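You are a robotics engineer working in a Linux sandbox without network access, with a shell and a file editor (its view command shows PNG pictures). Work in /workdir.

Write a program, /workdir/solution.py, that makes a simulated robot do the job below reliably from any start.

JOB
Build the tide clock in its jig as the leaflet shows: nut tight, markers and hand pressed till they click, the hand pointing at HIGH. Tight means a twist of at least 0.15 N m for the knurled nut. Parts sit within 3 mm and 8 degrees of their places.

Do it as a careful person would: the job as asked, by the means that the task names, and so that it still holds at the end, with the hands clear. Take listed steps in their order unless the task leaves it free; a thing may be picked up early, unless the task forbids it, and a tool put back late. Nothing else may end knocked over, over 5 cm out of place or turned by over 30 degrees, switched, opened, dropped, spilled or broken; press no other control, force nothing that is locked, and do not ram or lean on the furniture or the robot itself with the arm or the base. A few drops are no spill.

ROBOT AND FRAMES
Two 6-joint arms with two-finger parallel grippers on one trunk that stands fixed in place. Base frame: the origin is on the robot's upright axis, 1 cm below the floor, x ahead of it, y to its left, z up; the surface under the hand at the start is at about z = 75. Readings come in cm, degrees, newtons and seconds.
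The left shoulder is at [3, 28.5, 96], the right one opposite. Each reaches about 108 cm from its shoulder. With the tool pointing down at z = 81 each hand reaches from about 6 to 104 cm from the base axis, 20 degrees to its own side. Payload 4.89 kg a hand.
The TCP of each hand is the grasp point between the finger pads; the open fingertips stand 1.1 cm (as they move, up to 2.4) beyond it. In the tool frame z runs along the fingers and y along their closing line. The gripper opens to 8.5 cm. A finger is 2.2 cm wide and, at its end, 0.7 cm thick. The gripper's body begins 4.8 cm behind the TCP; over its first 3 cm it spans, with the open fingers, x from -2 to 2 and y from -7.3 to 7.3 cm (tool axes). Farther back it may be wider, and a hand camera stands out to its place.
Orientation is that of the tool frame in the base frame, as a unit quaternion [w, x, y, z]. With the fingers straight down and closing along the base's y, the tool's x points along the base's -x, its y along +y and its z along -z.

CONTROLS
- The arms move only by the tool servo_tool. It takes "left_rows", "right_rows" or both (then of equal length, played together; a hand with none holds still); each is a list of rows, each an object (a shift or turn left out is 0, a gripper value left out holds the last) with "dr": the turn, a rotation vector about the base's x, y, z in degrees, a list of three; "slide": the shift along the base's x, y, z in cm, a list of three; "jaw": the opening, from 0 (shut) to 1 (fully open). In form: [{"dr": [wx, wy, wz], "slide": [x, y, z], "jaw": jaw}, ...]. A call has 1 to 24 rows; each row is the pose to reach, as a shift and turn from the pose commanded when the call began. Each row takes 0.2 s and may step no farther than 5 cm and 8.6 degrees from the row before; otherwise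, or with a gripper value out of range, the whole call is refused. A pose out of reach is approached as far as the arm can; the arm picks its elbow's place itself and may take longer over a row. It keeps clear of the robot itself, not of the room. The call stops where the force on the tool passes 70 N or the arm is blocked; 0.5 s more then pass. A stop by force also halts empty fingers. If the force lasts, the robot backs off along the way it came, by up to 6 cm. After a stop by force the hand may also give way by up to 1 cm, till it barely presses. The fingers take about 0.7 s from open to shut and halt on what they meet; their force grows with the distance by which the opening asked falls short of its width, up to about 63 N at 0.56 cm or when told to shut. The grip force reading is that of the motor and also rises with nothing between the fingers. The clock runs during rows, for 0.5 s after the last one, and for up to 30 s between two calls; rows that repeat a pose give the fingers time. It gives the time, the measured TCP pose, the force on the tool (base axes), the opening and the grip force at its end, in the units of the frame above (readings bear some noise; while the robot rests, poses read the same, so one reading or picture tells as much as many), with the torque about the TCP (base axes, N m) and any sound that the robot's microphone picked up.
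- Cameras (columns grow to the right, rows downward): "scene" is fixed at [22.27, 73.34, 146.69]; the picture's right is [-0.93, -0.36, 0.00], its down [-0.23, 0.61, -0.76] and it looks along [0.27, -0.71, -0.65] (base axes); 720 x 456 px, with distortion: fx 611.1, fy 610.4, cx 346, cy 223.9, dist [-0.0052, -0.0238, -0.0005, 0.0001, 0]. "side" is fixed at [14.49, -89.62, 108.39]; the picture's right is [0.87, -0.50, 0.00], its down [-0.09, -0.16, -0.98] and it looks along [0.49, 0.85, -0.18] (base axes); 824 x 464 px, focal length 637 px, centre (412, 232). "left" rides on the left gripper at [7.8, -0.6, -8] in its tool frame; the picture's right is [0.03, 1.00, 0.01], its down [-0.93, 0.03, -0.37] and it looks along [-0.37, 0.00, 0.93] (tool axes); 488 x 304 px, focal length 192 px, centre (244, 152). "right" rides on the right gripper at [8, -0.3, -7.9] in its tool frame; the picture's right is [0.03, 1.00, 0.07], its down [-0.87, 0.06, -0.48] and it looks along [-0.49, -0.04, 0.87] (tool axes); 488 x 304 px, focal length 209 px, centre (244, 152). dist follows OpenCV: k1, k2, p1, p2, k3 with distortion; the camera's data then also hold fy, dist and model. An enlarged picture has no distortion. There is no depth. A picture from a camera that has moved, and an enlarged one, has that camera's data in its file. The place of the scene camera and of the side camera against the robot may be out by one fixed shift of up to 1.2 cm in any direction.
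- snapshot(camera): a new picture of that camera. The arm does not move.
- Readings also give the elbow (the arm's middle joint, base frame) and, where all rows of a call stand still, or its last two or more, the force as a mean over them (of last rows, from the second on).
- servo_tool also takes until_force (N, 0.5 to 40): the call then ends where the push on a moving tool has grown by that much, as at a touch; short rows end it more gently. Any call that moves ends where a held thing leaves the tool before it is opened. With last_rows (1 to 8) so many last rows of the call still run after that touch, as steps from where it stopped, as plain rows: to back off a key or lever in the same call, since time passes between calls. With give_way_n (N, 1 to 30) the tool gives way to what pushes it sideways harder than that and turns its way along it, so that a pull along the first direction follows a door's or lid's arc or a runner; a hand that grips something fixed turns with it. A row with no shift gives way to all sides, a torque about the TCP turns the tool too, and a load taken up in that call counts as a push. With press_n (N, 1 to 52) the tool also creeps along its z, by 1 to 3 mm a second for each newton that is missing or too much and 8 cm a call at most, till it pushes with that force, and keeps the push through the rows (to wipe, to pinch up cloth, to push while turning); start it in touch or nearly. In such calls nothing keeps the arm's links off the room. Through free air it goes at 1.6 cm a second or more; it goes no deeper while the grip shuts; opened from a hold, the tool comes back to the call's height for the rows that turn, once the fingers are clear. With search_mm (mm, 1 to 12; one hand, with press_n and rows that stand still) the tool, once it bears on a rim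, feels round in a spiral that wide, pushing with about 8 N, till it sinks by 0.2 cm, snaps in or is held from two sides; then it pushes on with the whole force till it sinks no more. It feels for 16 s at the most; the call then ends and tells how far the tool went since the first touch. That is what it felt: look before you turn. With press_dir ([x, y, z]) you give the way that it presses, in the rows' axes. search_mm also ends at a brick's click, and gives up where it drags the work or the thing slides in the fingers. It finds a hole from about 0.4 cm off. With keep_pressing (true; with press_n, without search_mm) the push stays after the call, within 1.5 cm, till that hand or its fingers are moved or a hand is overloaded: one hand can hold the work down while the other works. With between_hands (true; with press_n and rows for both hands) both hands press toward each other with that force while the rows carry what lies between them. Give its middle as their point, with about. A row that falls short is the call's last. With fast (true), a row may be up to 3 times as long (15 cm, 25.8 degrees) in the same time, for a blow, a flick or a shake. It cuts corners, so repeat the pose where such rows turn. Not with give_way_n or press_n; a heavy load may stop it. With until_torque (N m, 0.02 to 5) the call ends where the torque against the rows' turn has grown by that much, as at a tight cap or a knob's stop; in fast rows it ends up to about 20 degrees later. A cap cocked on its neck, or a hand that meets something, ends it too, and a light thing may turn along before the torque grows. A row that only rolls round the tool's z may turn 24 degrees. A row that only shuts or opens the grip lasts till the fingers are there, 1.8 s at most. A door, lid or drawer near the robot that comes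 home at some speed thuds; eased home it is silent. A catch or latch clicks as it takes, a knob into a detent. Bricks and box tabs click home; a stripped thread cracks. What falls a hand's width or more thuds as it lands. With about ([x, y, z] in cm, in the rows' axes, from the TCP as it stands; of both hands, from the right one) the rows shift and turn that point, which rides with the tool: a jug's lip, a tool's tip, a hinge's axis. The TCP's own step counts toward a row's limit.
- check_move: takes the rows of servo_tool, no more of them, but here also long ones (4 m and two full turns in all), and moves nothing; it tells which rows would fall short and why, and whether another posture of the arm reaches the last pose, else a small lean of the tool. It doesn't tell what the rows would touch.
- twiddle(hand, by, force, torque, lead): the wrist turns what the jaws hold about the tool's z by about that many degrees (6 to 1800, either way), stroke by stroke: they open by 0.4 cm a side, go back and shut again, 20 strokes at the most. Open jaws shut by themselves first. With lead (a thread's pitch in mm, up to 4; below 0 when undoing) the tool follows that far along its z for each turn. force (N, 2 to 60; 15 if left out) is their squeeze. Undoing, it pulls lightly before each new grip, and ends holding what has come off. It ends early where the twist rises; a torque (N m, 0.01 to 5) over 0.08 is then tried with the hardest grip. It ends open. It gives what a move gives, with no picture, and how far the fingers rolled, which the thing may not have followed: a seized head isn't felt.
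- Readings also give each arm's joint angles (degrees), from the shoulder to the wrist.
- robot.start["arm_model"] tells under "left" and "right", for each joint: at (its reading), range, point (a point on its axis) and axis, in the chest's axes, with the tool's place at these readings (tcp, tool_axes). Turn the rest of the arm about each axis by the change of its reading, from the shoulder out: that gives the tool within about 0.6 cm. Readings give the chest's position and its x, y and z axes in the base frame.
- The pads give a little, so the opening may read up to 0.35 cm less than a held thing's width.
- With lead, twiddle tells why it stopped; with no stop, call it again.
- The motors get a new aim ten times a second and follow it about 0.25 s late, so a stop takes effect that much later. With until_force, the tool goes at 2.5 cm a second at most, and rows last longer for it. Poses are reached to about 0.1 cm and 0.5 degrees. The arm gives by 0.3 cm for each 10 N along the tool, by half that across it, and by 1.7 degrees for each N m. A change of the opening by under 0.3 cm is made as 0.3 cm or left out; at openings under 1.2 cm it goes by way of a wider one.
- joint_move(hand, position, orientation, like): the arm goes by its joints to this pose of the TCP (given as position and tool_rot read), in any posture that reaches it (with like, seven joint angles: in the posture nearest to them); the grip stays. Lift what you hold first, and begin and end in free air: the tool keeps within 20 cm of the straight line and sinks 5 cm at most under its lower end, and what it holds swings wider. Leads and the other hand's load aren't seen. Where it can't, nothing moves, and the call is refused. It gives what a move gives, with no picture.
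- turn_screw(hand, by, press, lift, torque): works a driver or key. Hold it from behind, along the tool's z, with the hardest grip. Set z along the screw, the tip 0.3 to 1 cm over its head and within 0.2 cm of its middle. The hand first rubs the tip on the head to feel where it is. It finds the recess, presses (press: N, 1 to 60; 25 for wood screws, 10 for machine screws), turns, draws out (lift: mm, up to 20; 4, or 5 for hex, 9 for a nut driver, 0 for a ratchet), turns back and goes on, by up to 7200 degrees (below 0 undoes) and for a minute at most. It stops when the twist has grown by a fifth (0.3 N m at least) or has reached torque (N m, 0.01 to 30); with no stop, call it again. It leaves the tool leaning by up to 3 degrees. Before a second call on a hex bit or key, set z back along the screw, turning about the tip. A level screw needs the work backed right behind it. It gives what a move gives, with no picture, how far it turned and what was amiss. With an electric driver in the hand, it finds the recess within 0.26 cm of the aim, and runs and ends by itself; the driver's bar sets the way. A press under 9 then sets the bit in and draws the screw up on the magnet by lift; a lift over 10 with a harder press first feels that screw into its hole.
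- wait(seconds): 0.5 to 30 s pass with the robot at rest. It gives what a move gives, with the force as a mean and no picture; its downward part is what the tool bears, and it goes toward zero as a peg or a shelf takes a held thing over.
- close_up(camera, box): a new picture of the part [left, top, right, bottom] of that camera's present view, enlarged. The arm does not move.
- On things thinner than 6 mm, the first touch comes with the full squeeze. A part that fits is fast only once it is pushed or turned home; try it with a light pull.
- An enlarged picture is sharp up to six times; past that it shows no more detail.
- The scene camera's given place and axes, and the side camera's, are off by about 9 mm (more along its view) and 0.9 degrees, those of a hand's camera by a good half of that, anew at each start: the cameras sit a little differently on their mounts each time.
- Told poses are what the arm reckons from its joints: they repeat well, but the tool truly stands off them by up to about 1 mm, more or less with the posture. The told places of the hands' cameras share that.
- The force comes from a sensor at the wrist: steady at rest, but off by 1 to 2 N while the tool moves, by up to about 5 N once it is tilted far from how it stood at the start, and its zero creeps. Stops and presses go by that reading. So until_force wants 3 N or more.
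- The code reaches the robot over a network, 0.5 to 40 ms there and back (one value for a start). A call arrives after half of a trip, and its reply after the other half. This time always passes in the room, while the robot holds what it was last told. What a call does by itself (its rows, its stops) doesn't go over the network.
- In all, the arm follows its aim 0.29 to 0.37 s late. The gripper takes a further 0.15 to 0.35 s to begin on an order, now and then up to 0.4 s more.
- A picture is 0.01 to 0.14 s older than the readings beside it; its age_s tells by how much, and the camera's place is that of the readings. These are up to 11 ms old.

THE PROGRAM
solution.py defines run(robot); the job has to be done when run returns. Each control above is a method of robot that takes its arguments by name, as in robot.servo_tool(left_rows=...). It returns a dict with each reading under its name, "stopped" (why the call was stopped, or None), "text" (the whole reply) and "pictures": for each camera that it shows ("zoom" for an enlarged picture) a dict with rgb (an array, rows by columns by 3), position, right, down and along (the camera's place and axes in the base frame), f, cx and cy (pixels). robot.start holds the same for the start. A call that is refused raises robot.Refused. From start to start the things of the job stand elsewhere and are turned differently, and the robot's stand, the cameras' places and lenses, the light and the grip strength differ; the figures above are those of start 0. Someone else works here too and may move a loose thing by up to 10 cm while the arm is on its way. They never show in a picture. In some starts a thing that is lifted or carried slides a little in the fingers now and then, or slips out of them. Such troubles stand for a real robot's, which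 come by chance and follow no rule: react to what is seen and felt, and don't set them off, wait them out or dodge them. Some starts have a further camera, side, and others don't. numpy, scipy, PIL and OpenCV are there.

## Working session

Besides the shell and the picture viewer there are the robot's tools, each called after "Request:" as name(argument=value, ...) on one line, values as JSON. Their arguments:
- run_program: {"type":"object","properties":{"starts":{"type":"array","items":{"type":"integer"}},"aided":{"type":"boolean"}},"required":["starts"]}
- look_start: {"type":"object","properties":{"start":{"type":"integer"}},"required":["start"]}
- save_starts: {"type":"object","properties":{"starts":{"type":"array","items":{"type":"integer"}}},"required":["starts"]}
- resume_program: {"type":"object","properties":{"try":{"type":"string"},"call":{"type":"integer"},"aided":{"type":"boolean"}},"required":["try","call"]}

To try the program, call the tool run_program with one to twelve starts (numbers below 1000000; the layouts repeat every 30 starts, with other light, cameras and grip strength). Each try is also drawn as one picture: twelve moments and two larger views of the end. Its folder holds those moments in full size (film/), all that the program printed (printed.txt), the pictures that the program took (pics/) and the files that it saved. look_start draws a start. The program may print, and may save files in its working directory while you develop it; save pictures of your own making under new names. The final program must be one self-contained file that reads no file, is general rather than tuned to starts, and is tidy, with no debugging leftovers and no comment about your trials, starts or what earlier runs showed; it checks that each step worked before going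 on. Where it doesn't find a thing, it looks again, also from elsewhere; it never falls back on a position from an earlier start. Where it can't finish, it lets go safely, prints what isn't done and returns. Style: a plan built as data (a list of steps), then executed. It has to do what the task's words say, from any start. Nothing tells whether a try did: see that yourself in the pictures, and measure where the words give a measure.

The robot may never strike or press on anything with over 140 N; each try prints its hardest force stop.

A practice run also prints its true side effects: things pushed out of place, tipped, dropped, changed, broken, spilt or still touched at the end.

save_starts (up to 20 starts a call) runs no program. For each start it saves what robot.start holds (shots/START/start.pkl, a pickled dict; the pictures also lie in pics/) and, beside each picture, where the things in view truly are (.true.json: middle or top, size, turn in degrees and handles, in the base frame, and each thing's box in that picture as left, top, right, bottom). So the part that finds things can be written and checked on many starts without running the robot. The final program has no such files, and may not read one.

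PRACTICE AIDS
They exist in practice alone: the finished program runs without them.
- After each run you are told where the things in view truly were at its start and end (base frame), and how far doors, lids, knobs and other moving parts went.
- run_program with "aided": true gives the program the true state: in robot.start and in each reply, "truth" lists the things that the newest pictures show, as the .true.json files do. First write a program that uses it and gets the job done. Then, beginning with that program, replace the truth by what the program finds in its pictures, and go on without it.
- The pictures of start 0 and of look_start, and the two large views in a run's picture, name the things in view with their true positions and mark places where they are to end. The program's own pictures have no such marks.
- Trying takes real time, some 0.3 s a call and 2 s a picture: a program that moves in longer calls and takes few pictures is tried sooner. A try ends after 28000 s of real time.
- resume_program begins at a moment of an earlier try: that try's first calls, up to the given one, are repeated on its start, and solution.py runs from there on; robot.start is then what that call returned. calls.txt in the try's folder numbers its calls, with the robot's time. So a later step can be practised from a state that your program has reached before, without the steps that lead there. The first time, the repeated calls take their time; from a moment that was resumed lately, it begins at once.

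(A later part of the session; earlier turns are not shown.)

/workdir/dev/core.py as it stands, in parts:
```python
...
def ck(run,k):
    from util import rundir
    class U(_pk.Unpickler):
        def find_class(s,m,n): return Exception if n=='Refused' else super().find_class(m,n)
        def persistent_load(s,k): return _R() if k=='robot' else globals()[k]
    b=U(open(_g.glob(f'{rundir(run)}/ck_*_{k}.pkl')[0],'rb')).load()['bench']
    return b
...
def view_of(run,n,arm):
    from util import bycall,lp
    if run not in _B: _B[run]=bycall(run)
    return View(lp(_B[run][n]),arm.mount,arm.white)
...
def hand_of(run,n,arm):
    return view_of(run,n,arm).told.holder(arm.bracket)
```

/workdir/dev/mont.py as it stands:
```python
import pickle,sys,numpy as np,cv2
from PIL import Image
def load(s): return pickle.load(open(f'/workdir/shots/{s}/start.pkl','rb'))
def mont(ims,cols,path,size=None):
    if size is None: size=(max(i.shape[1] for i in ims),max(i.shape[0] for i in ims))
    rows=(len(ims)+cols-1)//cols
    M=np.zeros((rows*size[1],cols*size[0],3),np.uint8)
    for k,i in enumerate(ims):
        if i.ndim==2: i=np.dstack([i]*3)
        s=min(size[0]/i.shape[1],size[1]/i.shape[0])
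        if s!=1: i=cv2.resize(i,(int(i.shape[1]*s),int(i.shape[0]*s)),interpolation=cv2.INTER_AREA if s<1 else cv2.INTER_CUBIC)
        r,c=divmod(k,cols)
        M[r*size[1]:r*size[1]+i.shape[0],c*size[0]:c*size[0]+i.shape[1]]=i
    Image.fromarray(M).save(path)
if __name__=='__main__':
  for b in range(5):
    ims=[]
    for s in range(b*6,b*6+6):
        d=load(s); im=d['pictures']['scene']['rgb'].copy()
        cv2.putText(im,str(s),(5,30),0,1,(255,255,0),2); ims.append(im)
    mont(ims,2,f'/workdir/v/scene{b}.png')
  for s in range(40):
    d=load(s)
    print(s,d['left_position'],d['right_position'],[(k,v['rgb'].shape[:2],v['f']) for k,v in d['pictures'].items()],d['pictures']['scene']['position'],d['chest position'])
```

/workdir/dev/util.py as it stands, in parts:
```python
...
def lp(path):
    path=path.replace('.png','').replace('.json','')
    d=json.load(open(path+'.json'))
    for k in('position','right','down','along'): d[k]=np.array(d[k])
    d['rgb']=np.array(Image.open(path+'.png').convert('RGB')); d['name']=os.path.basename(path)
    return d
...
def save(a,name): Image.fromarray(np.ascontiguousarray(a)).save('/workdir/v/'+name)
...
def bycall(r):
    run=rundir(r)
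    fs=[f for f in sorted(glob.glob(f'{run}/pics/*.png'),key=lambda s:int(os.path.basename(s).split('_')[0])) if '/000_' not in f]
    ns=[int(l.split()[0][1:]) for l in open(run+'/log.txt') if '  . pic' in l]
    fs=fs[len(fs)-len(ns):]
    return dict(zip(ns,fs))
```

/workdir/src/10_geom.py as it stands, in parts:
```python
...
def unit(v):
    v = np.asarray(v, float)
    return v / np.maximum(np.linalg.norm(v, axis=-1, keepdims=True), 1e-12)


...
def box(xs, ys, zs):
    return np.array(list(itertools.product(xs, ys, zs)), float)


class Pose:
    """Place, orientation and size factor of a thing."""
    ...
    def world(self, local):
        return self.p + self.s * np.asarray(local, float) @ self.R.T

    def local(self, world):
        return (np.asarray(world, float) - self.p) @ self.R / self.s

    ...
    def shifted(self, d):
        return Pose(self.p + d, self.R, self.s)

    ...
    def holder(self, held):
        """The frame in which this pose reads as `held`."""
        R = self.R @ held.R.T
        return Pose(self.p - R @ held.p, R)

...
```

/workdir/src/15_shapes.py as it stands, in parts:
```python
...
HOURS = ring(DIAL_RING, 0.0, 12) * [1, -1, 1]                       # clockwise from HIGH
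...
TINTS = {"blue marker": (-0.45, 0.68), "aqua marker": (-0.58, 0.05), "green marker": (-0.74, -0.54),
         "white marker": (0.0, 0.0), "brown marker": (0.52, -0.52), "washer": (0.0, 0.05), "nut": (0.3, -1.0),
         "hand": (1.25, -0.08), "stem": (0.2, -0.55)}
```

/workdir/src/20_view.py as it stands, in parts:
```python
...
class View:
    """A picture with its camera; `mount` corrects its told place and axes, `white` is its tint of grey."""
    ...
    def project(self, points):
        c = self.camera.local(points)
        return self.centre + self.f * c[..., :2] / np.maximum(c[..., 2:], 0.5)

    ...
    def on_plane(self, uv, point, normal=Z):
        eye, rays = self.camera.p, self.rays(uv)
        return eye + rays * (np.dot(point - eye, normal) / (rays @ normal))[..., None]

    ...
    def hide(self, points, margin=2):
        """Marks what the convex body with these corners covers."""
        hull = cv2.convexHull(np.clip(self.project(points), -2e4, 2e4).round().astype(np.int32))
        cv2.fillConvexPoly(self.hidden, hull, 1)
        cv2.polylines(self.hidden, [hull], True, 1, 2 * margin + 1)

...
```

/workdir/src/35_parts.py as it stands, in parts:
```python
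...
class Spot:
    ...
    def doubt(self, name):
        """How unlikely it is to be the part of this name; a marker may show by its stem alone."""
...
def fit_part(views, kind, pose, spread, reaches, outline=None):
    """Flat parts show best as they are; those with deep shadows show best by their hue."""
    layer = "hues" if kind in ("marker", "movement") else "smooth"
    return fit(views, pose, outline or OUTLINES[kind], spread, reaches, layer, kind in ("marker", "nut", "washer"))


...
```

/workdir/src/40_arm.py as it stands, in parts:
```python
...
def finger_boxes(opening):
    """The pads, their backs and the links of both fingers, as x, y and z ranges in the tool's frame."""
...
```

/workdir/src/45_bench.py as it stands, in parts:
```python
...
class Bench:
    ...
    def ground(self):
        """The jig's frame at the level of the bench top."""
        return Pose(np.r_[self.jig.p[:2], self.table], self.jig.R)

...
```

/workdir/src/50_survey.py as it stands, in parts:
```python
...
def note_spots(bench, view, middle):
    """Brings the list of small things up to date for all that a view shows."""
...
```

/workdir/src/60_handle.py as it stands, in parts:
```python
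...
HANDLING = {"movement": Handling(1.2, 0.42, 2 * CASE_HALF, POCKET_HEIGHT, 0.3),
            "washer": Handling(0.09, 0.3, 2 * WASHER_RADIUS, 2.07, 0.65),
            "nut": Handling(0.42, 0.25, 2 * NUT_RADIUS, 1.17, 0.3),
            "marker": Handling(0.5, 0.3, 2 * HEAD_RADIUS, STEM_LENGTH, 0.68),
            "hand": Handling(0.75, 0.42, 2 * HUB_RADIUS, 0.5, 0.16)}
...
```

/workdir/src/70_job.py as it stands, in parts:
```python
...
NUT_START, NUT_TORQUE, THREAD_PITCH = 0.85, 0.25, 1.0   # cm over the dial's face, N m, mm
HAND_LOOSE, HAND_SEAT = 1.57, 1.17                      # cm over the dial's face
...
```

View /workdir/v/m.png

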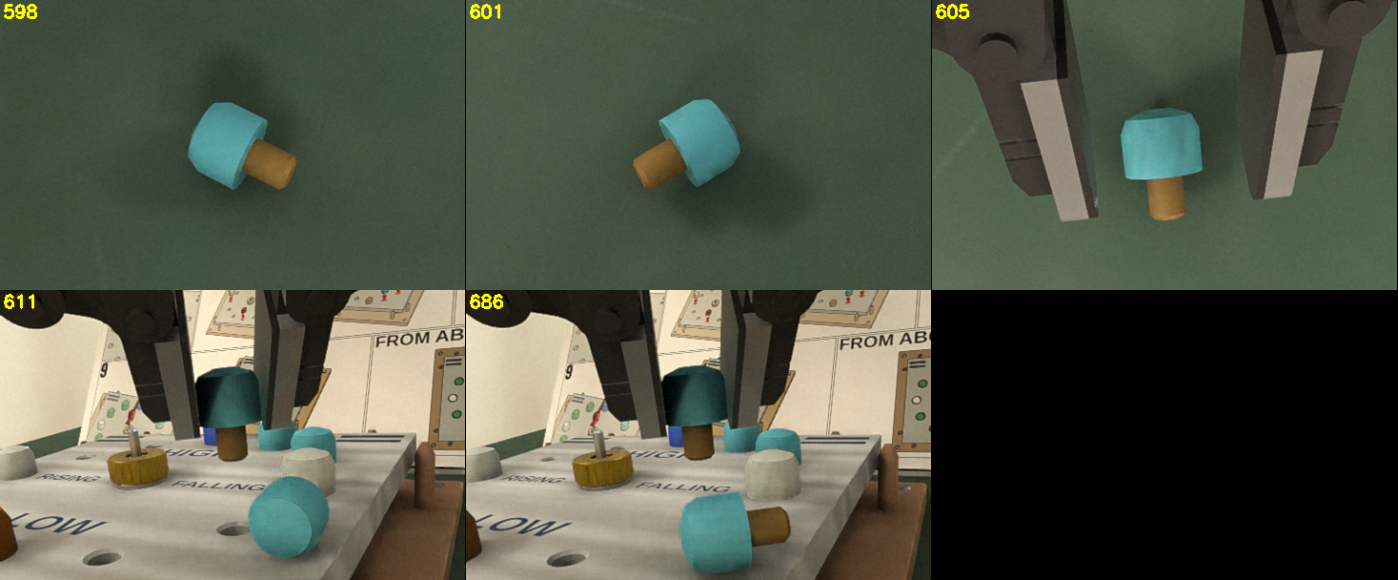

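```bash
cd /workdir && cat src/50_survey.py
```

```text
# ---------------------------------------------------------------- taking stock

OUTLOOKS = ((56, 27), (78, 30), (40, 30), (58, -5), (58, 50), (58, -35))
CALIBRATION = ((32, 0, 0), (22, 70, 30), (22, -70, 30), (15, 0, 12))  # distance, hand's yaw, slant of the view
PATCHES = ((-12, -20), (10, -24), (0, -42), (-14, 18), (8, 18), (0, 0))  # of the bench, from the jig


def find_dial(bench, arm):
    """Looks over the bench for the dial; returns the first sighting of its holes."""
    for x, y in OUTLOOKS:
        view = bench.look(arm, np.array([x, y, bench.table + 4.0]), 54, 44, Z - 0.2 * X, 0.0)
        for height in (4.7, 1.2):
            dial = spot_dial([view], bench.table + height)
            if dial:
                near = arm.picture(dial.p, 28)
                dial, sureness = orient_dial([near], spot_dial([near], dial.p[2]) or dial)
                sightings = sight_dial(near, dial)
                note("dial", dial, sureness, len(sightings))
                if sureness > 0.25 and sightings:
                    nearer = bench.scale / dial.s if arm.calibrated else 1.0
                    bench.dial = Pose(near.camera.p + nearer * (dial.p - near.camera.p), dial.R, nearer * dial.s)
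                    return sightings
    raise Setback("the dial was not found")


def sight_dial(view, dial):
    """The holes that a picture shows, with their pixels."""
    rough, _ = snap(view, dial, dial_outline, 1.6, "darkness")
    pose, share = fit([view], rough, dial_outline, (1, 1, 3, 2, 2, 3, 0), (5, 3, 2, 2), "darkness")
    uv = view.project(pose.world(DIAL_HOLES))
    shown = view.shows(uv)
    return [(view, DIAL_HOLES[shown], uv[shown])] if share > 0.5 and shown.sum() > 6 else []


def calibrate(bench, arm, sightings):
    """Finds how the camera sits on the hand, and the dial's pose and size, from views far and near."""
    for distance, yaw, slant in CALIBRATION:
        yaw += heading(bench.dial.p - arm.shoulder) / 2
        view = bench.look(arm, bench.dial.p, distance, 20, turn(Z * yaw) @ turn(-slant * Y) @ Z, yaw)
        sightings = sightings + sight_dial(view, bench.dial)
        if sightings:
            bench.dial, _ = solve_mount(sightings, bench.dial)
    if len(sightings) < 4:
        raise Setback("the %s camera lost sight of the dial" % arm.side)
    bench.dial, unrest = solve_mount(sightings, bench.dial, feel_dial(bench, arm))
    views = [sighting[0] for sighting in sightings]
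    bench.dial, _ = orient_dial(views, bench.dial)
    arm.white += np.median([tint_at(view, bench.dial.world(ring(5.8))) for view in views], 0)
    note("calibrated", arm.side, len(sightings), arm.mount, bench.dial, unrest, _, arm.white)
    if unrest > 0.2:
        raise Setback("the %s camera's views of the dial do not agree" % arm.side)
    bench.dial = arm.dial = Pose(bench.dial.p, turn(Z * bench.dial.yaw), bench.dial.s)
    bench.scale, arm.calibrated = bench.dial.s, True


def feel_dial(bench, arm):
    point = bench.dial.p + 3.4 * unit((arm.shoulder - bench.dial.p) * [1, 1, 0])
    point[2] = bench.touch(arm, point)
    arm.shift(4 * Z)
    return point


def spot_jig(bench, arm):
    """The rough pose of the jig, which is told from other boards by its pocket and screws."""
    top, scale = bench.table + JIG_THICK, bench.dial.s
    for step in ((0, -22), (0, 22), (-20, -10), (20, -10)):
        view = bench.look(arm, np.r_[bench.dial.p[:2] + step, top], 54, 44, Z - 0.2 * X, 0.0)
        for board in spot_slabs(view, top, [JIG_HALF * scale] * 2, True):
            jig, share = locate([view], quarter_turns(Pose(board.p, board.R, scale)), jig_outline, 2.5)
            note("jig?", jig, share)
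            if share > 0.65:
                return min(quarter_turns(jig), key=lambda pose: abs(pose.yaw))
    raise Setback("the jig was not found")


def from_two_sides(bench, arm, point, distance, size, spread=0.4):
    """Two views of a point, from either side of the arm's way to it."""
    ahead = unit((point - arm.shoulder) * [1, 1, 0])
    above, aside = Z - 0.2 * ahead, spread * np.cross(Z, ahead)
    first = bench.look(arm, point, distance, size, above + aside)
    return [first, bench.look(arm, point, distance, size, above - aside, shun=first.camera.p - point)]


def find_jig(bench, arm):
    views = from_two_sides(bench, arm, bench.jig.p, 30, 30)
    jig, share = locate(views, quarter_turns(bench.jig), jig_outline, 3.0)
    note("jig", jig, share)
    if share < 0.7:
        raise Setback("the jig could not be measured")
    bench.jig, bench.table = jig, jig.p[2] - JIG_THICK * jig.s


def behind_jig(bench):
    """Where an easel would stand if it were set close behind the jig."""
    foot = bench.jig.world([JIG_HALF + 1.5, 0, -JIG_THICK])
    return Pose(foot, bench.jig.R @ turn(-LEAFLET_LEAN * Y))


def find_leaflet(bench, arm):
    guess = behind_jig(bench).shifted(bench.jig.R @ (2.5 * X))
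    views = [bench.look(arm, guess.world([13, 0, 0]), 45, 44, bench.jig.R @ [-0.8, side, 0.8]) for side in (0.3, -0.3)]
    pose, share = fit_leaflet(views, guess)
    note("leaflet", bench.jig.holding(pose), share)
    if share < 0.6:
        raise Setback("the leaflet was not found")
    bench.leaflet = pose


def read_leaflet(bench, arm):
    """The marker steps in their order, each a list of (hour, colour)."""
    view = bench.look(arm, bench.leaflet.world(PLAN_MIDDLE), 36, 10, bench.jig.R @ [-0.8, 0.1, 0.9])
    sheet, _ = snap(view, bench.leaflet, plan_outline, 1.2, "darkness")
    sheet, share = fit([view], sheet, plan_outline, (0.5, 0.5, 0.5, 1, 1, 1, 0), (4, 2), "darkness")
    paper = tint_at(view, sheet.world(PLAN_MIDDLE + box((-2, 0, 2), (-4.4, 4.4), (0,))))
    shades = [tint_at(view, sheet.world(PLAN_MIDDLE + dot + ring(0.08, 0, 8))) - paper
              for dot in HOURS * PLAN_RING / DIAL_RING]
    colours = [marker_colour(shade) for shade in shades]
    view = bench.look(arm, bench.leaflet.world(np.mean(ICONS, (0, 1))), 38, 24, bench.jig.R @ [-0.8, 0.0, 0.8])
    if not view.shows(view.project(bench.leaflet.world(np.vstack(ICONS)))).all():
        raise Setback("the leaflet is partly hidden")
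    icons = [{marker_colour(tint_at(view, bench.leaflet.world(icon + ring(0.2, 0, 8))) - paper) for icon in panel}
             for panel in ICONS]
    note("leaflet reads", share, colours, icons, np.array(shades).ravel())
    step_of = {colour: next((k for k, panel in enumerate(icons) if colour in panel), None) for colour in colours}
    if share < 0.6 or None in step_of.values() or sorted(map(colours.count, step_of)) != [1, 1, 2, 4, 4]:
        raise Setback("the leaflet could not be read")
    return [[(hour, colour) for hour, colour in enumerate(colours) if step_of[colour] == k] for k in range(len(icons))]


def take_stock(bench):
    """Finds the dial, the jig and the leaflet, and returns the leaflet's marker steps."""
    arm = bench.left
    for each in bench.rig.arms:
        each.shift(Z * max(0.0, 112.0 - each.pose.p[2]))
    bench.park(bench.right)
    sightings = find_dial(bench, arm)
    bench.pedestal = bench.dial
    bench.jig = spot_jig(bench, arm)
    bench.leaflet = behind_jig(bench)
    calibrate(bench, arm, sightings)
    bench.pedestal = bench.dial
    find_jig(bench, arm)
    find_leaflet(bench, arm)
    return read_leaflet(bench, arm)


def use(bench, arm):
    """Lets one arm work alone, by its own measure of the dial."""
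    bench.park(bench.left if arm is bench.right else bench.right)
    bench.arm = arm
    if not arm.calibrated:
        calibrate(bench, arm, sight_dial(bench.look(arm, bench.dial.p, 48, 24, Z - 0.2 * X), bench.dial))
    elif not arm.dial:
        measure_dial(bench, arm)
    bench.dial = arm.dial


def measure_dial(bench, arm):
    pose, share = fit_dial_face(from_two_sides(bench, arm, bench.dial.p, 22, 21), bench.dial)
    note("dial measured", arm.side, pose, share)
    if share < 0.5:
        raise Setback("the dial is not where it was")
    bench.dial = arm.dial = pose if pose.tilt > 0.7 else Pose(pose.p, turn(Z * pose.yaw), pose.s)


def patches(bench, arm, near):
    """Views of the bench with their middles, patch by patch outward from a point, from above and then aslant."""
    points = sorted((bench.ground.world([x, y, 1.0]) for x, y in PATCHES), key=lambda point: norm(point - near))
    for slant in ([-0.1, 0, 1], [-0.4, -0.45, 1], [-0.3, 0.45, 1]):
        for point in points:
            try:
                yield bench.look(arm, point, 36, 32, bench.jig.R @ slant, bench.jig.yaw), point
            except NoWay:
                continue


def find_movement(bench, arm):
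    bench.parts = [part for part in bench.parts if part.kind != "movement"]
    for view, _ in patches(bench, arm, bench.jig.world([-15, 15, 0])):
        for slab in spot_slabs(view, bench.table + 1.2, [CASE_HALF * bench.scale + 0.1] * 2, False):
            foot = slab.p + Z * (JIG_THICK * bench.scale * (np.abs(bench.jig.local(slab.p)).max() < JIG_HALF) - 1.2)
            views = from_two_sides(bench, arm, foot + 1.5 * Z, 22, 13)
            pose, share = locate(views, quarter_turns(Pose(foot, slab.R, bench.scale)), movement_outline, 1.2, "hues")
            note("movement", pose, share)
            if share > 0.6:
                bench.parts.append(Part("movement", pose))
                return bench.parts[-1]
    raise Setback("the movement was not found")


def find_rack(bench, arm):
    scale, top = bench.scale, bench.table + RACK_THICK * bench.scale
    middle = (RACK_DEEP + TRAY_END) / 2
    for x, y in ((-2, -24), (-12, -24), (-12, 0)):
        view = bench.look(arm, bench.jig.world([x, y, 0]), 38, 36, Z - 0.1 * X, bench.jig.yaw)
        view.hide(bench.jig.world(np.vstack([JIG_BOARD, *JIG_FITTINGS])))
        for board in spot_slabs(view, top - 0.4, scale * np.array([RACK_DEEP - middle, RACK_WIDE]), True):
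            guesses = [Pose(pose.world([-middle, 0, 0.4]), pose.R, scale) for pose in quarter_turns(board)]
            rack, share = locate(from_two_sides(bench, arm, board.p, 28, 28), guesses, rack_outline, 2.5)
            note("rack", rack, share, rack.p[2] - top)
            if share > 0.75:
                bench.rack = rack
                return
    raise Setback("the rack was not found")


def note_spots(bench, view, middle):
    """Brings the list of small things up to date for all that a view shows."""
    known = [(bench.leaflet, SHEET)] + [bench.scrap_tray] * bool(bench.scrap_tray)
    known += [(part.pose, body) for part in bench.parts for body in BODIES[part.kind]
              if body is not CASE and body is not HANGER]
    seats = [Part("marker", Pose(bench.rack.world(hole), None, bench.scale)) for hole in RACK_HOLES]
    seats.append(Part("washer", Pose(bench.rack.world(WASHER_POST), None, bench.scale)))
    ground, fresh = Obstacles(bench.floors()), []
    for spot in spots_in(view, middle, 30):
        uv = view.project(spot.p)
        x, y, _ = bench.jig.holding(Pose(spot.p)).p
        if any(depth_in(view, *thing, uv) > 0 for thing in known) or not (-32 < x < 34 and -56 < y < 42):
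            continue
        seat = min(seats, key=lambda seat: norm(view.on_plane(uv, seat.middle) - seat.middle))
        if norm(view.on_plane(uv, seat.middle) - seat.middle) < 0.7:
            if not any(other.seat is seat for other in fresh) and stands_there(view, seat):
                seat.colour = head_colour(view, seat.pose) if seat.kind == "marker" else None
                spot.p, spot.seat, spot.name = seat.middle, seat, seat.name
            else:
                spot.vain_looks = 1
        if not spot.seat:
            spot.p = view.on_plane(uv, Z * (ground.top(spot.p + 8 * Z) + 0.8))
            spot.vain_looks = max(old.vain_looks for old in bench.spots + [spot] if same_spot(spot, old, 0.7))
        fresh.append(spot)
    bench.spots = fresh + [old for old in bench.spots if not view.shows(view.project(old.p + ring(2.0, 0, 8))).all()
                           and all(norm((old.p - new.p)[:2]) > 1.3 for new in fresh)]


def stands_there(view, part, least=0.6):
    """Whether a picture shows at least this share of the part's outline at its pose."""
    outline = head_outline if part.kind == "marker" else None
    reach = max(3, round(0.2 * view.pixels_per_cm(part.pose.p)))
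    pose, share = fit_part([view], part.kind, part.pose, (0.1, 0.1, 0, 0, 0, 0, 0), (reach, 3, 2), outline)
    note("stands", part.name, pose.p - part.pose.p, share)
    return share > least and norm(pose.p - part.pose.p) < 0.35


def seek(bench, arm, name):
    """Finds a loose part by name, looking over more and more of the bench and at ever less likely spots."""
    near, bench.last_seen = bench.rack.p if bench.last_seen is None else bench.last_seen, None
    for count, patch in enumerate(itertools.chain([None], patches(bench, arm, near))):
        if patch:
            note_spots(bench, *patch)
        for _ in range(3):
            spot = min(bench.spots, key=lambda spot: spot.doubt(name), default=None)
            if not spot or spot.doubt(name) > 1.1 + 0.08 * count:
                break
            part = spot.seat or examine(bench, arm, spot)
            if not part:
                spot.name, spot.vain_looks = None, spot.vain_looks + 1
                continue
            body = Obstacles([(part.pose, body) for body in BODIES[part.kind]])
            bench.spots = [other for other in bench.spots if body.distance(other.p[None])[0] > 0.7]
            if part.name == name:
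                bench.parts.append(part)
                return part
            bench.spots.append(Spot(part.middle, np.array(TINTS[part.name]), 1.0, part.name))
    bench.spots = []
    raise Setback("no %s was found" % name)


def examine(bench, arm, spot):
    """The loose part that a spot turns out to be, or None."""
    size = 12 if unlikeness(spot.tint, "hand") < 1.1 else 7
    try:
        views = from_two_sides(bench, arm, spot.p, 19, size, (0.35, -0.55, 0.25)[spot.vain_looks % 3])
    except NoWay:
        return None
    part = make_out(views, spot, bench.scale)
    return part if part and all(norm(part.middle - other.middle) > 0.6 for other in bench.parts) else None


def look_over_parts(bench):
    use(bench, bench.right)
    find_rack(bench, bench.right)
    views = list(itertools.islice(patches(bench, bench.right, bench.ground.world(-50 * Y)), 3))
    outermost = views[0][0].reduced(2)
    outermost.hide(bench.rack.world(np.vstack([RACK_BLOCK + Z, TRAY])))
    bench.scrap_tray = spot_scrap_tray(outermost, bench.ground)
    note("scrap", bench.scrap_tray and (bench.jig.holding(bench.scrap_tray[0]), np.ptp(bench.scrap_tray[1], axis=0)))
    for view, point in views:
        note_spots(bench, view, point)
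```

```bash
cd /workdir && cat src/10_geom.py src/65_dial.py
```

```text
# ---------------------------------------------------------------- geometry

X, Y, Z = np.eye(3)
DOWN = np.diag([-1.0, 1.0, -1.0])


def unit(v):
    v = np.asarray(v, float)
    return v / np.maximum(np.linalg.norm(v, axis=-1, keepdims=True), 1e-12)


def turn(vector):
    """The rotation matrix of a rotation vector in degrees."""
    return cv2.Rodrigues(np.radians(np.asarray(vector, float)))[0]


def turn_between(a, b):
    """The rotation vector, in degrees, that takes orientation a to b."""
    return Rotation.from_matrix(b @ a.T).as_rotvec(degrees=True)


def swing(a, b):
    """The least rotation that takes direction a to direction b."""
    axis = np.cross(a, b)
    if norm(axis) < 1e-9:
        axis = np.cross(a, [0.6, 0.8, 0.01])
    return turn(unit(axis) * angle_between(a, b))


def angle_between(a, b):
    return np.degrees(np.arctan2(norm(np.cross(a, b)), np.dot(a, b)))


def heading(v):
    return np.degrees(np.arctan2(v[1], v[0]))


def wrap(angle):
    return (angle + 180.0) % 360.0 - 180.0


def tool(yaw=0.0, pitch=0.0):
    """Fingers down; a positive pitch raises the camera's side of the hand."""
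    return turn(Z * yaw) @ turn(Y * pitch) @ DOWN


def ring(radius, z=0.0, n=36, centre=(0.0, 0.0)):
    a = np.arange(n) * 2 * np.pi / n
    return np.c_[centre[0] + radius * np.cos(a), centre[1] + radius * np.sin(a), np.full(n, z)]


def lathe(*profile):
    return np.vstack([ring(r, z, 48) for r, z in profile])


def box(xs, ys, zs):
    return np.array(list(itertools.product(xs, ys, zs)), float)


class Pose:
    """Place, orientation and size factor of a thing."""

    def __init__(self, p, R=None, s=1.0):
        self.p = np.array(p, float)
        self.R = np.eye(3) if R is None else np.array(R, float)
        self.s = float(s)

    def world(self, local):
        return self.p + self.s * np.asarray(local, float) @ self.R.T

    def local(self, world):
        return (np.asarray(world, float) - self.p) @ self.R / self.s

    def nudged(self, d):
        """Shifted by d[:3], turned by d[3:6] and grown by the share d[6]."""
        return Pose(self.p + d[:3], turn(d[3:6]) @ self.R, self.s * (1 + d[6]))

    def shifted(self, d):
        return Pose(self.p + d, self.R, self.s)

    def spun(self, angle):
        return Pose(self.p, self.R @ turn(Z * angle), self.s)

    def turned_about(self, local, R):
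        """The pose with this orientation in which one of the thing's points stays put."""
        return Pose(self.world(local) - self.s * R @ local, R, self.s)

    def towards(self, other, share):
        return Pose(self.p + share * (other.p - self.p), turn(share * turn_between(self.R, other.R)) @ self.R, self.s)

    def carrying(self, held):
        """The pose of a thing that has the pose `held` in this frame."""
        return Pose(self.p + self.R @ held.p, self.R @ held.R, held.s)

    def holding(self, thing):
        """The pose of a thing in this frame."""
        return Pose(self.R.T @ (thing.p - self.p), self.R.T @ thing.R, thing.s)

    def holder(self, held):
        """The frame in which this pose reads as `held`."""
        R = self.R @ held.R.T
        return Pose(self.p - R @ held.p, R)

    @property
    def axis(self):
        return self.R[:, 2]

    @property
    def yaw(self):
        return heading(self.R[:, 0])

    @property
    def tilt(self):
        return angle_between(self.axis, Z)


# ---------------------------------------------------------------- carrying the dial between both hands

SPREAD = 7.0                                # the fingers' opening along the dial's edge
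SQUEEZE = 11.0                              # newtons
SAFE_OVERHANG = 2.2                         # how far the dial may be slid on its block
DIAL_ENTRY = SPINDLE_TOP - CASE_HEIGHT
# How far a hand leans outward and along the edge, and how high over the dial's underside its fingers' corners bear.
STANCES = ((12, 0, -0.25), (4, 0, -0.25), (12, 7, -0.1), (12, -7, -0.1), (25, 0, 0.35), (10, 0, 0.8), (40, 0, 0.4),
           (0, 10, 0.4), (0, -10, 0.4), (-4, 0, 0.85))


def edge_grip(scale, side, facing, lean, sway, level):
    """The dial's pose in the frame of a hand that bears on one edge, its camera facing in (1) or out (-1)."""
    R = turn(Y * lean) @ turn(X * sway) @ tool(90 - 90 * facing)
    corners = box((0.75 * facing,), (-SPREAD / 2, SPREAD / 2), (fingertip(SPREAD) - 0.35,)) @ R.T
    corner = corners[corners[:, 2].argmax()] * [1, 0, 1]
    hand = Pose(np.array([scale * DIAL_HALF + 0.35, 0, level - scale * DIAL_THICK]) - corner, R)
    return hand.holding(Pose(np.zeros(3), turn(-Z * side), scale))


def inward(grip):
    """The direction from a hand to the dial's middle, in the tool's frame."""
    return unit(grip.p - grip.axis * (grip.p @ grip.axis))


def apart(grips, gap):
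    return {arm: grip.shifted(gap * inward(grip)) for arm, grip in grips.items()}


def dial_ways(bench, start, goal):
    """The corners of the dial's way over the spindle, turning either way round."""
    top = max(start.p[2] + 2.0, goal.p[2] + 2.0, bench.jig.world(Z * (SPINDLE_TOP + DIAL_THICK))[2] + 1.8)
    angle = wrap(goal.yaw - start.yaw)
    for whole in (angle, angle - 360 * np.sign(angle))[:1 + (abs(angle) > 150)]:
        yield tuple(Pose(np.r_[start.towards(goal, t).p[:2], top], turn(Z * (start.yaw + t * whole)), start.s)
                    for t in (0, 0.5, 1))


def dial_plans(bench, start, goal, limit):
    """Grips for both hands with the way on which they can carry the dial, the surest first.

    The line between the hands turns by no more than `limit` degrees from straight across.
    """
    obstacles, plans = bench.obstacles(DIAL_BODY), []
    for way, side in itertools.product(dial_ways(bench, start, goal), (0, 90, 180, 270)):
        stations, options = glide(start, (start,) + way + (goal,), 4.0), {}
        crossing = max(abs(wrap(station.yaw + side - 90)) for station in stations)
        corners = np.vstack([station.world(DIAL_BODY) for station in glide(way[0], way, 4.0)])
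        if crossing > limit or obstacles.distance(corners).min() < 0.5:
            continue
        for arm in bench.rig.arms:
            options[arm] = []
            for (rank, stance), facing in itertools.product(enumerate(STANCES), (1, -1)):
                grip = edge_grip(start.s, side + 90 - 90 * arm.sign, facing, *stance)
                first, last = (end.holder(grip.shifted(gap * inward(grip))) for end, gap in ((start, 1.2), (goal, 0.4)))
                poses = [first.shifted(4 * Z), first] + [station.holder(grip) for station in stations] + [last]
                if (all(map(arm.reaches, poses)) and np.abs(np.diff([arm.roll(pose) for pose in poses])).max() < 90
                        and all(obstacles.room(arm, pose, SPREAD) > 0.1 for pose in poses)):
                    options[arm].append((rank, grip, poses))
        for left, right in itertools.product(*options.values()):
            plans.append((left[0] + right[0] + (crossing / 60) ** 2, way, left, right))
    for _, way, left, right in sorted(plans, key=lambda plan: plan[0]):
        if all(bench.rig.can_follow({arm: thinned(arm.path(arm.aim, poses[0]), 6) + thinned(poses[phase::3], 18)
                                     for arm, (_, _, poses) in zip(bench.rig.arms, (left, right))})
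               for phase in range(3)):
            note("dial plan", _, left[0], right[0], left[2][0], right[2][0])
            yield {bench.left: left[1], bench.right: right[1]}, way


def next_dial_move(bench, seat):
    """Grips, way, goal and height of first touch for the dial's next move, if both hands can get at it.

    That is to its seat, or first a turn on the spot where the arms would cross too far. Where the dial's block
    leaves the fingers no room, they let it slide down the last bit of the spindle.
    """
    dial = bench.dial
    angle = wrap(seat.yaw - dial.yaw)
    for to_seat, on_the_spot, short in ((110, 55, 0), (140, 100, 0), (180, 180, 0), (180, 0, 1.2)):
        turns = [(dial.spun(step * np.sign(angle)), on_the_spot, 0.5) for step in np.arange(abs(angle), 15, -10)]
        for goal, limit, entry in [(seat.shifted(short * Z), to_seat, DIAL_ENTRY - short)] + turns:
            for grips, way in dial_plans(bench, dial, goal, limit):
                return grips, way, goal, entry
    return None


def coax_dial(bench):
    """Slides the dial a little over its block with the left hand, to bring it into the right one's reach."""
    arm, dial, obstacles = bench.left, bench.dial, bench.obstacles(DIAL_BODY)
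    for side in sorted((0, 90, 180, 270), key=lambda side: dial.spun(side).local(bench.right.shoulder)[0])[:2]:
        outward = dial.spun(side).R[:, 0]
        goal = dial.shifted(-2 * outward)
        poses = [dial.holder(edge_grip(dial.s, side, facing, lean, 0, 0.3)).shifted(1.2 * outward)
                 for lean in (0, -8, -16) for facing in (1, -1)]
        poses = [pose for pose in poses if obstacles.crowding(arm, pose, SPREAD) < np.inf]
        if poses and np.abs((goal.p - bench.pedestal.p) @ bench.jig.R).max() < SAFE_OVERHANG:
            if not arm.go(bench.hover(arm, poses, 4.0, SPREAD), stride=0.4, until_force=5):
                raise Setback("the fingers met something beside the dial")
            arm.go(*(arm.aim.shifted(-depth * outward) for depth in (3.2, 2.2)), stride=0.25)
            arm.shift(4 * Z, stride=0.8)
            bench.dial = goal
            return
    raise Setback("the hands cannot both get at the dial")


def squeezing_force(grips, unloaded):
    return np.mean([(unloaded[arm] - arm.pose.R.T @ arm.force) @ inward(grip) for arm, grip in grips.items()])


def squeeze(rig, grips, dial, unloaded):
    """Moves the hands together or apart till they hold the dial firmly; returns the new grips."""
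    for _ in range(12):
        force = squeezing_force(grips, unloaded)
        note("squeeze", force)
        if abs(force - SQUEEZE) < 2.5:
            return grips
        grips = apart(grips, np.clip((force - SQUEEZE) / 35, -0.2, 0.2))
        rig.play({arm: [dial.holder(grip)] * 2 for arm, grip in grips.items()})
    raise Setback("the dial is not between the hands")


def dial_in_view(arm, expected):
    """The dial's pose as the camera of a hand at its edge sees it."""
    pose, share = fit([arm.picture()], expected, face_outline, (0.3, 0.3, 0.1, 1, 1, 2, 0), (8, 4, 2, 2))
    note("dial in view", pose.p - expected.p, turn_between(expected.R, pose.R), share)
    if share < 0.5:
        raise Setback("the dial is not where it should be")
    return pose


def flank_dial(bench, grips):
    """Lowers the hands on either side of the dial."""
    wide = {arm: bench.dial.holder(grip) for arm, grip in apart(grips, 1.2).items()}
    for arm, pose in wide.items():
        bench.travel(arm, pose.shifted(4 * Z), SPREAD)
    if norm(dial_in_view(bench.left, bench.dial).p - bench.dial.p) > 0.4:
        raise Setback("the dial has been moved")
    if not bench.rig.play({arm: glide(arm.aim, (pose,), 0.4) for arm, pose in wide.items()}, until_force=5):
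        raise Setback("the fingers met something beside the dial")


def move_dial(bench, grips, way, goal, entry):
    """Takes the dial between both hands and sets it down at the goal, or else back where it was."""
    rig, start, passed = bench.rig, bench.dial, []
    flank_dial(bench, grips)
    unloaded = {arm: arm.pose.R.T @ arm.force for arm in grips}
    bench.left.dial = bench.right.dial = None
    try:
        rig.play({arm: glide(arm.aim, (start.holder(grip),), 0.25) for arm, grip in grips.items()})
        grips = squeeze(rig, grips, start, unloaded)
        for corner in way:
            carry(rig, grips, corner, stride=0.8)
            passed.append(corner)
            grips = squeeze(rig, grips, corner, unloaded)
        seen = dial_in_view(bench.left, way[-1])
        grips = {arm: arm.aim.holding(seen) for arm in grips}
        if not feel_in(rig, grips, goal, entry, 0.4, -0.3):
            raise Setback("the dial did not go into its place")
        bench.dial = goal
    except Setback:
        if passed and squeezing_force(grips, unloaded) > SQUEEZE / 3:
            carry(rig, grips, *passed[::-1], stride=0.8)
            feel_in(rig, grips, start, 0.5, np.inf, -0.3)
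        raise
    finally:
        aside = {arm: arm.aim.shifted(-0.85 * arm.aim.R @ inward(grip)) for arm, grip in grips.items()}
        rig.play({arm: glide(arm.aim, (pose, pose.shifted(6 * Z)), 0.5) for arm, pose in aside.items()})
```

```bash
cd /workdir && grep -h " proud " runs/02[0-9]*/log.txt | awk '{print $3}' | sort -n | awk '{a[NR]=$1} END{print NR; for(i=1;i<=5;i++)printf "%s ",a[i]; print "..",a[int(NR/2)],".."; for(i=NR-9;i<=NR;i++)printf "%s ",a[i]; print ""}'
grep -H " take \(washer\|nut\)" runs/02[0-9]*/log.txt | sed -e 's/runs.//; s/.log.txt//' | awk '{print $1,$3,$4,$5,$6,$7,$8,$9}' | awk '{printf "%s | ", $0} END{print ""}' | cut -c1-100 >/dev/null
grep -h "lay down" runs/0*/log.txt | awk '{print $4,$5}' | sed 's/<.*//' | sort | uniq -c
grep -H "made out washer" runs/02*/log.txt | awk '$0~/\] yaw|axis/' | cut -c1-110 | head
cd dev && cat > k3.py <<'E'
exec(open('/workdir/dev/core.py').read())
from util import *
import re,pickle
out=[]
for f in sorted(glob.glob('/workdir/runs/02[1-9]*/log.txt')):
    run=f.split('/')[-2]
    if not glob.glob(f'/workdir/runs/{run}/ck_*_0.pkl'): continue
    L=open(f).read().splitlines();k=None
    B=bycall(run)
    for i,l in enumerate(L):
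        if 'CHECKPOINT' in l: k=int(l.split()[-1])
        if ' STEP ' in l: title=l
        if ' take ' in l: side='left' if ' left ' in l else 'right'; lying='axis' in l.split('>')[0]
        if ' bring ' in l: bp=np.array(re.search(r'\[(.*?)\]',l)[1].split(),float)
        m=re.match(r'#(\d+) regauge (.*?) \[(.*?)\] (\S+) (\S+)',l)
        if m:
            n=int(m[1]);kind=m[2].split()[-1]
            try: b=ck(run,k)
            except Exception as e: print(run,k,e);continue
            arm=getattr(b,side)
            if kind!='movement':
                if not arm.dial: continue
                b.dial=arm.dial
            place={'movement':None,'washer':np.zeros(3),'nut':Z*NUT_START,'hand':Z*HAND_LOOSE}.get(kind)
            if kind=='marker': place=HOURS[int(re.search(r'at (\d+)',title)[1])%12]
            seat=b.seat(place)
            v=View(lp(B[n]),arm.mount,arm.white);hand=v.told.holder(arm.bracket)
            pose=seat.shifted(hand.p-bp)
            out.append(dict(run=run,n=n,name=m[2],kind=kind,pic=B[n],mount=arm.mount,white=arm.white,hp=hand.p,hR=hand.R,p=pose.p,R=pose.R,s=pose.s,lying=lying,d=np.array(m[3].split(),float),share=float(m[5])))
print(len(out));pickle.dump(out,open('held.pkl','wb'))
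E
python k3.py | tail -3
```

```text
459
-0.225 -0.163 -0.161 -0.148 -0.141 .. 0.067 ..
0.132 0.139 0.141 0.160 0.167 0.167 0.168 0.187 0.198 0.984 
     76 aqua marker
      3 brown marker
     45 green marker
      1 hand 
      1 movement 
      3 nut 
     23 white markerTraceback (most recent call last):
  File "/workdir/dev/k3.py", line 14, in <module>
    if ' bring ' in l: bp=np.array(re.search(r'\[(.*?)\]',l)[1].split(),float)
                                   ~~~~~~~~~~~~~~~~~~~~~~~~~^^^
TypeError: 'NoneType' object is not subscriptable
```

```bash
cd /workdir/dev && sed -i "s/if ' bring ' in l:/if re.match(r'#\\\\d+ bring ',l):/; s/if ' take ' in l:/if re.match(r'#\\\\d+ take ',l):/" k3.py && python k3.py | tail -3
cat > k4.py <<'E'
exec(open('/workdir/dev/core.py').read())
from util import *
import pickle,multiprocessing as mp
H=pickle.load(open('held.pkl','rb'))
def best(v,kind,pose,downs):
    spread=(0.2,0.2,0.2,0,0,5*(kind in('hand','movement')),0.2)
    res=[]
    for slide in [0*Z]+[d*way for way in downs for d in (0.45,0.9)]:
        g=pose.shifted(slide)
        p,share=fit_part([v],kind,g,spread,(8,4,2,2))
        res.append((norm(slide),p.p-pose.p,norm(p.p-g.p),p.s/g.s,share))
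    return res
def one(h):
    cv2.setNumThreads(1)
    v=View(lp(h['pic']),h['mount'],h['white']);hand=Pose(h['hp'],h['hR'])
    w=HANDLING[h['kind']].width*h['s']-0.05
    for part in finger_boxes(w): v.hide(hand.world(box(*part)),int(0.03*v.f/12)+1)
    pose=Pose(h['p'],h['R'],h['s'])
    downs=[-Z]+([unit(hand.axis*[1,1,0])] if h['lying'] and h['kind']=='marker' else [])
    out={0:(0*Z,best(v,h['kind'],pose,downs))}
    for s in (0.3,0.55,0.8):
        way=downs[h['n']%len(downs)]
        out[s]=(s*way,best(v,h['kind'],pose.shifted(-s*way),downs))
    return out
with mp.Pool(os.cpu_count()) as P: R=P.map(one,H)
pickle.dump(R,open('held_fits.pkl','wb'))
E
nproc; time python k4.py
```

```text
558
2
real	0m28.902s
user	0m55.591s
sys	0m1.178s
```

```bash
cd /workdir/dev && cat > k5.py <<'E'
import pickle,numpy as np,collections
from numpy.linalg import norm
np.set_printoptions(precision=2,suppress=True,linewidth=200)
H=pickle.load(open('held.pkl','rb'));R=pickle.load(open('held_fits.pkl','rb'))
def pick(res,a,b,c):
    return max(res,key=lambda r:r[4]-a*r[0]-b*r[2]-c*abs(r[3]-1))
for a,b,c in((9,0,0),(0.2,1,0),(0.2,0.5,2),(0.3,1,2),(0.2,1,2),(0.3,1,3),(0.4,1.5,2)):
    print(a,b,c,end=': ')
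    for s in (0,.3,.55,.8):
        e=[];ns=0
        for h,r in zip(H,R):
            if h['share']<.5: continue
            ref=r[0][1][0][1]
            true,res=r[s];p=pick(res,a,b,c)
            d=p[1] if p[4]>.5 else 0*ref
            e.append(norm((d-true-ref)[:2]));ns+=p[0]>0
        e=np.array(e);print(f's{s}: slid {ns} >.2:{(e>.2).sum()} >.35:{(e>.35).sum()}',end=' | ')
    print()
for h,r in zip(H,R):
    p=pick(r[0][1],.3,1,2)
    if p[0]>0: print(h['run'],h['n'],h['name'],h['d'],np.array(r[0][1][0][2:]),'->',p[1],np.array(p[2:]))
c=collections.Counter()
for h,r in zip(H,R):
    true,res=r[.55];p=pick(res,.3,1,2);d=p[1] if p[4]>.5 else 0*true
    if norm((d-true-r[0][1][0][1])[:2])>.3:c[h['name'],h['lying'],round(true[2],1)]+=1
print(c)
E
python k5.py
```

```text
9 0 0: s0: slid 0 >.2:2 >.35:0 | s0.3: slid 0 >.2:87 >.35:7 | s0.55: slid 0 >.2:152 >.35:89 | s0.8: slid 0 >.2:123 >.35:100 | 
0.2 1 0: s0: slid 14 >.2:11 >.35:4 | s0.3: slid 266 >.2:57 >.35:0 | s0.55: slid 495 >.2:51 >.35:37 | s0.8: slid 521 >.2:56 >.35:18 | 
0.2 0.5 2: s0: slid 18 >.2:12 >.35:7 | s0.3: slid 284 >.2:50 >.35:3 | s0.55: slid 508 >.2:40 >.35:23 | s0.8: slid 536 >.2:46 >.35:9 | 
0.3 1 2: s0: slid 14 >.2:11 >.35:3 | s0.3: slid 265 >.2:53 >.35:2 | s0.55: slid 499 >.2:47 >.35:29 | s0.8: slid 516 >.2:52 >.35:14 | 
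0.2 1 2: s0: slid 22 >.2:17 >.35:9 | s0.3: slid 333 >.2:44 >.35:4 | s0.55: slid 525 >.2:32 >.35:16 | s0.8: slid 541 >.2:33 >.35:5 | 
0.3 1 3: s0: slid 19 >.2:15 >.35:7 | s0.3: slid 302 >.2:45 >.35:3 | s0.55: slid 512 >.2:36 >.35:18 | s0.8: slid 524 >.2:40 >.35:10 | 
0.4 1.5 2: s0: slid 12 >.2:10 >.35:2 | s0.3: slid 253 >.2:53 >.35:3 | s0.55: slid 493 >.2:47 >.35:30 | s0.8: slid 494 >.2:55 >.35:20 | 
021_start38 681 hand [-0.07  0.02 -0.04] [0.18 0.96 0.96] -> [ 0.02  0.07 -0.4 ] [0.09 0.98 0.96]
021_start39 642 hand [-0.  0.  0.] [0.41 0.69 0.43] -> [ 0.01  0.02 -0.44] [0.02 0.97 0.99]
021_start40 649 hand [ 0.14 -0.03  0.1 ] [0.25 1.01 0.92] -> [ 0.    0.01 -0.44] [0.01 1.04 0.92]
021_start41 66 movement [ 0.2  -0.02  0.14] [0.24 0.94 0.83] -> [-0.06 -0.02 -0.44] [0.06 0.97 0.84]
021_start65 644 hand [0.   0.02 0.  ] [0.25 1.01 0.95] -> [ 0.02  0.03 -0.43] [0.04 1.03 0.95]
021_start66 633 hand [0.06 0.08 0.04] [0.18 0.94 0.83] -> [-0.05  0.07 -0.46] [0.09 1.04 0.85]
022_start48 476 aqua marker [0.08 0.01 0.06] [0.04 1.03 0.56] -> [ 0.01 -0.12 -0.36] [0.15 0.99 0.79]
022_start48 642 hand [-0.24  0.02 -0.18] [0.1  1.02 0.26] -> [-0.14  0.12 -0.31] [0.24 1.   1.  ]
022_start49 615 hand [0.09 0.15 0.08] [0.22 1.05 0.4 ] -> [-0.14 -0.   -0.53] [0.16 1.01 0.8 ]
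022_start50 671 hand [0.03 0.16 0.03] [0.25 1.01 0.84] -> [-0.01  0.04 -0.44] [0.04 1.03 0.84]
025_start54 283 white marker [-0.07 -0.05 -0.05] [0.1  0.96 0.87] -> [ 0.37  0.26 -0.  ] [0.01 0.99 0.87]
029_start60 521 aqua marker [0.11 0.03 0.09] [0.1  0.95 0.62] -> [ 0.   -0.1  -0.37] [0.13 1.01 0.91]
029_start63 425 aqua marker [-0.07 -0.01 -0.05] [0.15 0.97 0.98] -> [0.43 0.16 0.03] [0.03 1.   0.96]
029_start67 430 aqua marker [ 0.1  -0.02  0.06] [0.09 1.1  0.22] -> [ 0.24 -0.4  -0.  ] [0.03 0.94 0.95]
029_start67 508 aqua marker [ 0.05 -0.09  0.02] [0.11 1.11 0.32] -> [ 0.28 -0.45  0.02] [0.08 0.94 0.88]
029_start69 457 green marker [-0.04 -0.03 -0.02] [0.05 0.9  0.6 ] -> [-0.58  0.67 -0.03] [0.04 1.07 0.81]
Counter({('aqua marker', True, np.float64(-0.0)): 13, ('green marker', True, np.float64(-0.0)): 12, ('white marker', True, np.float64(-0.0)): 5, ('aqua marker', True, np.float64(-0.6)): 2, ('hand', False, np.float64(-0.6)): 1})
```

```bash
cd /workdir/dev && python - <<'E'
import re
s=open('k5.py').read()
s=s.replace("r[4]-a*r[0]-","r[4]-a*(r[0]>0)-0.1*r[0]-").replace("((9,0,0),(0.2,1,0),(0.2,0.5,2),(0.3,1,2),(0.2,1,2),(0.3,1,3),(0.4,1.5,2))","((9,0,0),(0.15,1,2),(0.2,1,2),(0.25,1,2),(0.2,1,1),(0.3,1,2))").replace(",.3,1,2)",",.2,1,2)")
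s=s.replace("if h['share']<.5: continue","if h['share']<.5 or (h['kind']=='hand' and h['run']<'024'): continue")
open('k5.py','w').write(s)
E
python k5.py
```

```text
9 0 0: s0: slid 0 >.2:0 >.35:0 | s0.3: slid 0 >.2:83 >.35:6 | s0.55: slid 0 >.2:144 >.35:88 | s0.8: slid 0 >.2:118 >.35:99 | 
0.15 1 2: s0: slid 3 >.2:2 >.35:1 | s0.3: slid 210 >.2:59 >.35:2 | s0.55: slid 451 >.2:70 >.35:48 | s0.8: slid 491 >.2:29 >.35:24 | 
0.2 1 2: s0: slid 1 >.2:0 >.35:0 | s0.3: slid 165 >.2:60 >.35:2 | s0.55: slid 441 >.2:75 >.35:50 | s0.8: slid 475 >.2:38 >.35:30 | 
0.25 1 2: s0: slid 1 >.2:0 >.35:0 | s0.3: slid 144 >.2:60 >.35:2 | s0.55: slid 422 >.2:86 >.35:50 | s0.8: slid 456 >.2:44 >.35:35 | 
0.2 1 1: s0: slid 1 >.2:0 >.35:0 | s0.3: slid 156 >.2:59 >.35:1 | s0.55: slid 435 >.2:80 >.35:50 | s0.8: slid 469 >.2:43 >.35:33 | 
0.3 1 2: s0: slid 0 >.2:0 >.35:0 | s0.3: slid 126 >.2:59 >.35:1 | s0.55: slid 384 >.2:110 >.35:51 | s0.8: slid 428 >.2:54 >.35:45 | 
021_start39 642 hand [-0.  0.  0.] [0.41 0.69 0.43] -> [ 0.01  0.02 -0.44] [0.02 0.97 0.99]
022_start48 642 hand [-0.24  0.02 -0.18] [0.1  1.02 0.26] -> [-0.14  0.12 -0.31] [0.24 1.   1.  ]
022_start49 615 hand [0.09 0.15 0.08] [0.22 1.05 0.4 ] -> [-0.14 -0.   -0.53] [0.16 1.01 0.8 ]
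029_start60 521 aqua marker [0.11 0.03 0.09] [0.1  0.95 0.62] -> [ 0.   -0.1  -0.37] [0.13 1.01 0.91]
029_start67 430 aqua marker [ 0.1  -0.02  0.06] [0.09 1.1  0.22] -> [ 0.24 -0.4  -0.  ] [0.03 0.94 0.95]
029_start67 508 aqua marker [ 0.05 -0.09  0.02] [0.11 1.11 0.32] -> [ 0.28 -0.45  0.02] [0.08 0.94 0.88]
Counter({('aqua marker', True, np.float64(-0.0)): 25, ('green marker', True, np.float64(-0.0)): 19, ('white marker', True, np.float64(-0.0)): 11, ('aqua marker', True, np.float64(-0.6)): 2, ('hand', False, np.float64(-0.6)): 1})
```

```bash
cd /workdir/dev && cat > k6.py <<'E'
exec(open('/workdir/dev/core.py').read())
from util import *
def note(*a): pass
run='029.67'
b=ck(run,12);arm=b.right;b.dial=arm.dial
B=bycall(run);ims=[]
for n in [n for n in B if 701<n<710]:
    v=view_of(run,n,arm);hand=hand_of(run,n,arm)
    for part in finger_boxes(8.5): v.hide(hand.world(box(*part)),int(0.03*v.f/12)+1)
    mid=v.on_plane(v.size/2,b.ground.world([0,0,1.]))
    b.spots=[];note_spots(b,v,mid)
    im=v.rgb.astype(np.uint8).copy()
    for i,s in enumerate(b.spots):
        print(n,i,b.jig.local(s.p).round(1),s.name,round(s.strength,2),s.tint,{k.split()[0]:round(float(s.doubt(k)),1) for k in TINTS if s.doubt(k)<1.6})
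        cv2.putText(im,str(i),tuple(v.project(s.p).astype(int)),0,.4,(255,0,255),1)
    ims.append(cv2.resize(im,None,fx=2,fy=2))
save(np.vstack(ims[:2]),'m.png')
E
python k6.py
```

```text
704 0 [  0.2 -16.6   1.1] None 0.16 [ 0.225 -0.399] {}
704 1 [  0.4 -20.9   0.9] green marker 0.99 [-0.802 -0.5  ] {'green': -1.0}
704 2 [  0.7 -25.3   1.1] None 0.15 [ 0.235 -0.401] {}
704 3 [  1.  -29.6   1.1] None 0.18 [ 0.243 -0.377] {}
704 4 [  4.7 -16.4   1.1] None 0.21 [ 0.254 -0.408] {}
704 5 [  4.9 -20.7   1.1] None 0.2 [ 0.239 -0.381] {}
704 6 [  5.2 -25.    1.1] None 0.15 [ 0.234 -0.358] {}
704 7 [  6.5 -14.3   1.1] None 0.15 [ 0.081 -0.302] {}
704 8 [ 9.1 -8.1  0.8] None 0.17 [ 0.025 -0.034] {}
704 9 [  7.4 -31.2   1.1] None 0.15 [ 0.086 -0.303] {}
704 10 [10.1 -2.5  0.8] None 0.18 [ 0.234 -0.263] {}
704 11 [10.2 -5.1  0.8] None 0.21 [ 0.23  -0.254] {}
704 12 [10.1 -6.4  0.8] None 0.2 [ 0.235 -0.263] {}
704 13 [ 10.3 -11.1   0.8] None 0.17 [ 0.168 -0.231] {}
704 14 [ 13.4 -22.5  -0.4] None 0.61 [-0.802 -0.555] {'green': 0.1}
704 15 [ 13.9 -47.8  -0.4] None 0.17 [ 0.004 -0.057] {}
707 0 [-10.9 -10.9   0.8] None 0.18 [ 0.099 -0.198] {}
707 1 [-10.  -28.5  -0.1] None 0.62 [ 0.979 -0.187] {'brown': 0.7, 'nut': 1.4, 'hand': 0.2, 'stem': 1.6}
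707 2 [ -8.  -31.9  -0.1] None 0.17 [ 0.128 -0.273] {}
707 3 [-5.6 -7.5  3.5] None 0.51 [-0.572  0.102] {'blue': 1.2, 'aqua': 0.2}
707 4 [ -4.3 -21.2   0.9] green marker 1.0 [-0.825 -0.496] {'green': -1.0}
707 5 [ -4.  -25.6   0.9] green marker 0.99 [-0.824 -0.497] {'green': -1.0}
707 6 [  0.4 -20.9   0.9] green marker 0.98 [-0.81  -0.514] {'green': -1.0}
707 7 [  4.2 -16.2   1.1] None 0.17 [ 0.251 -0.451] {}
```

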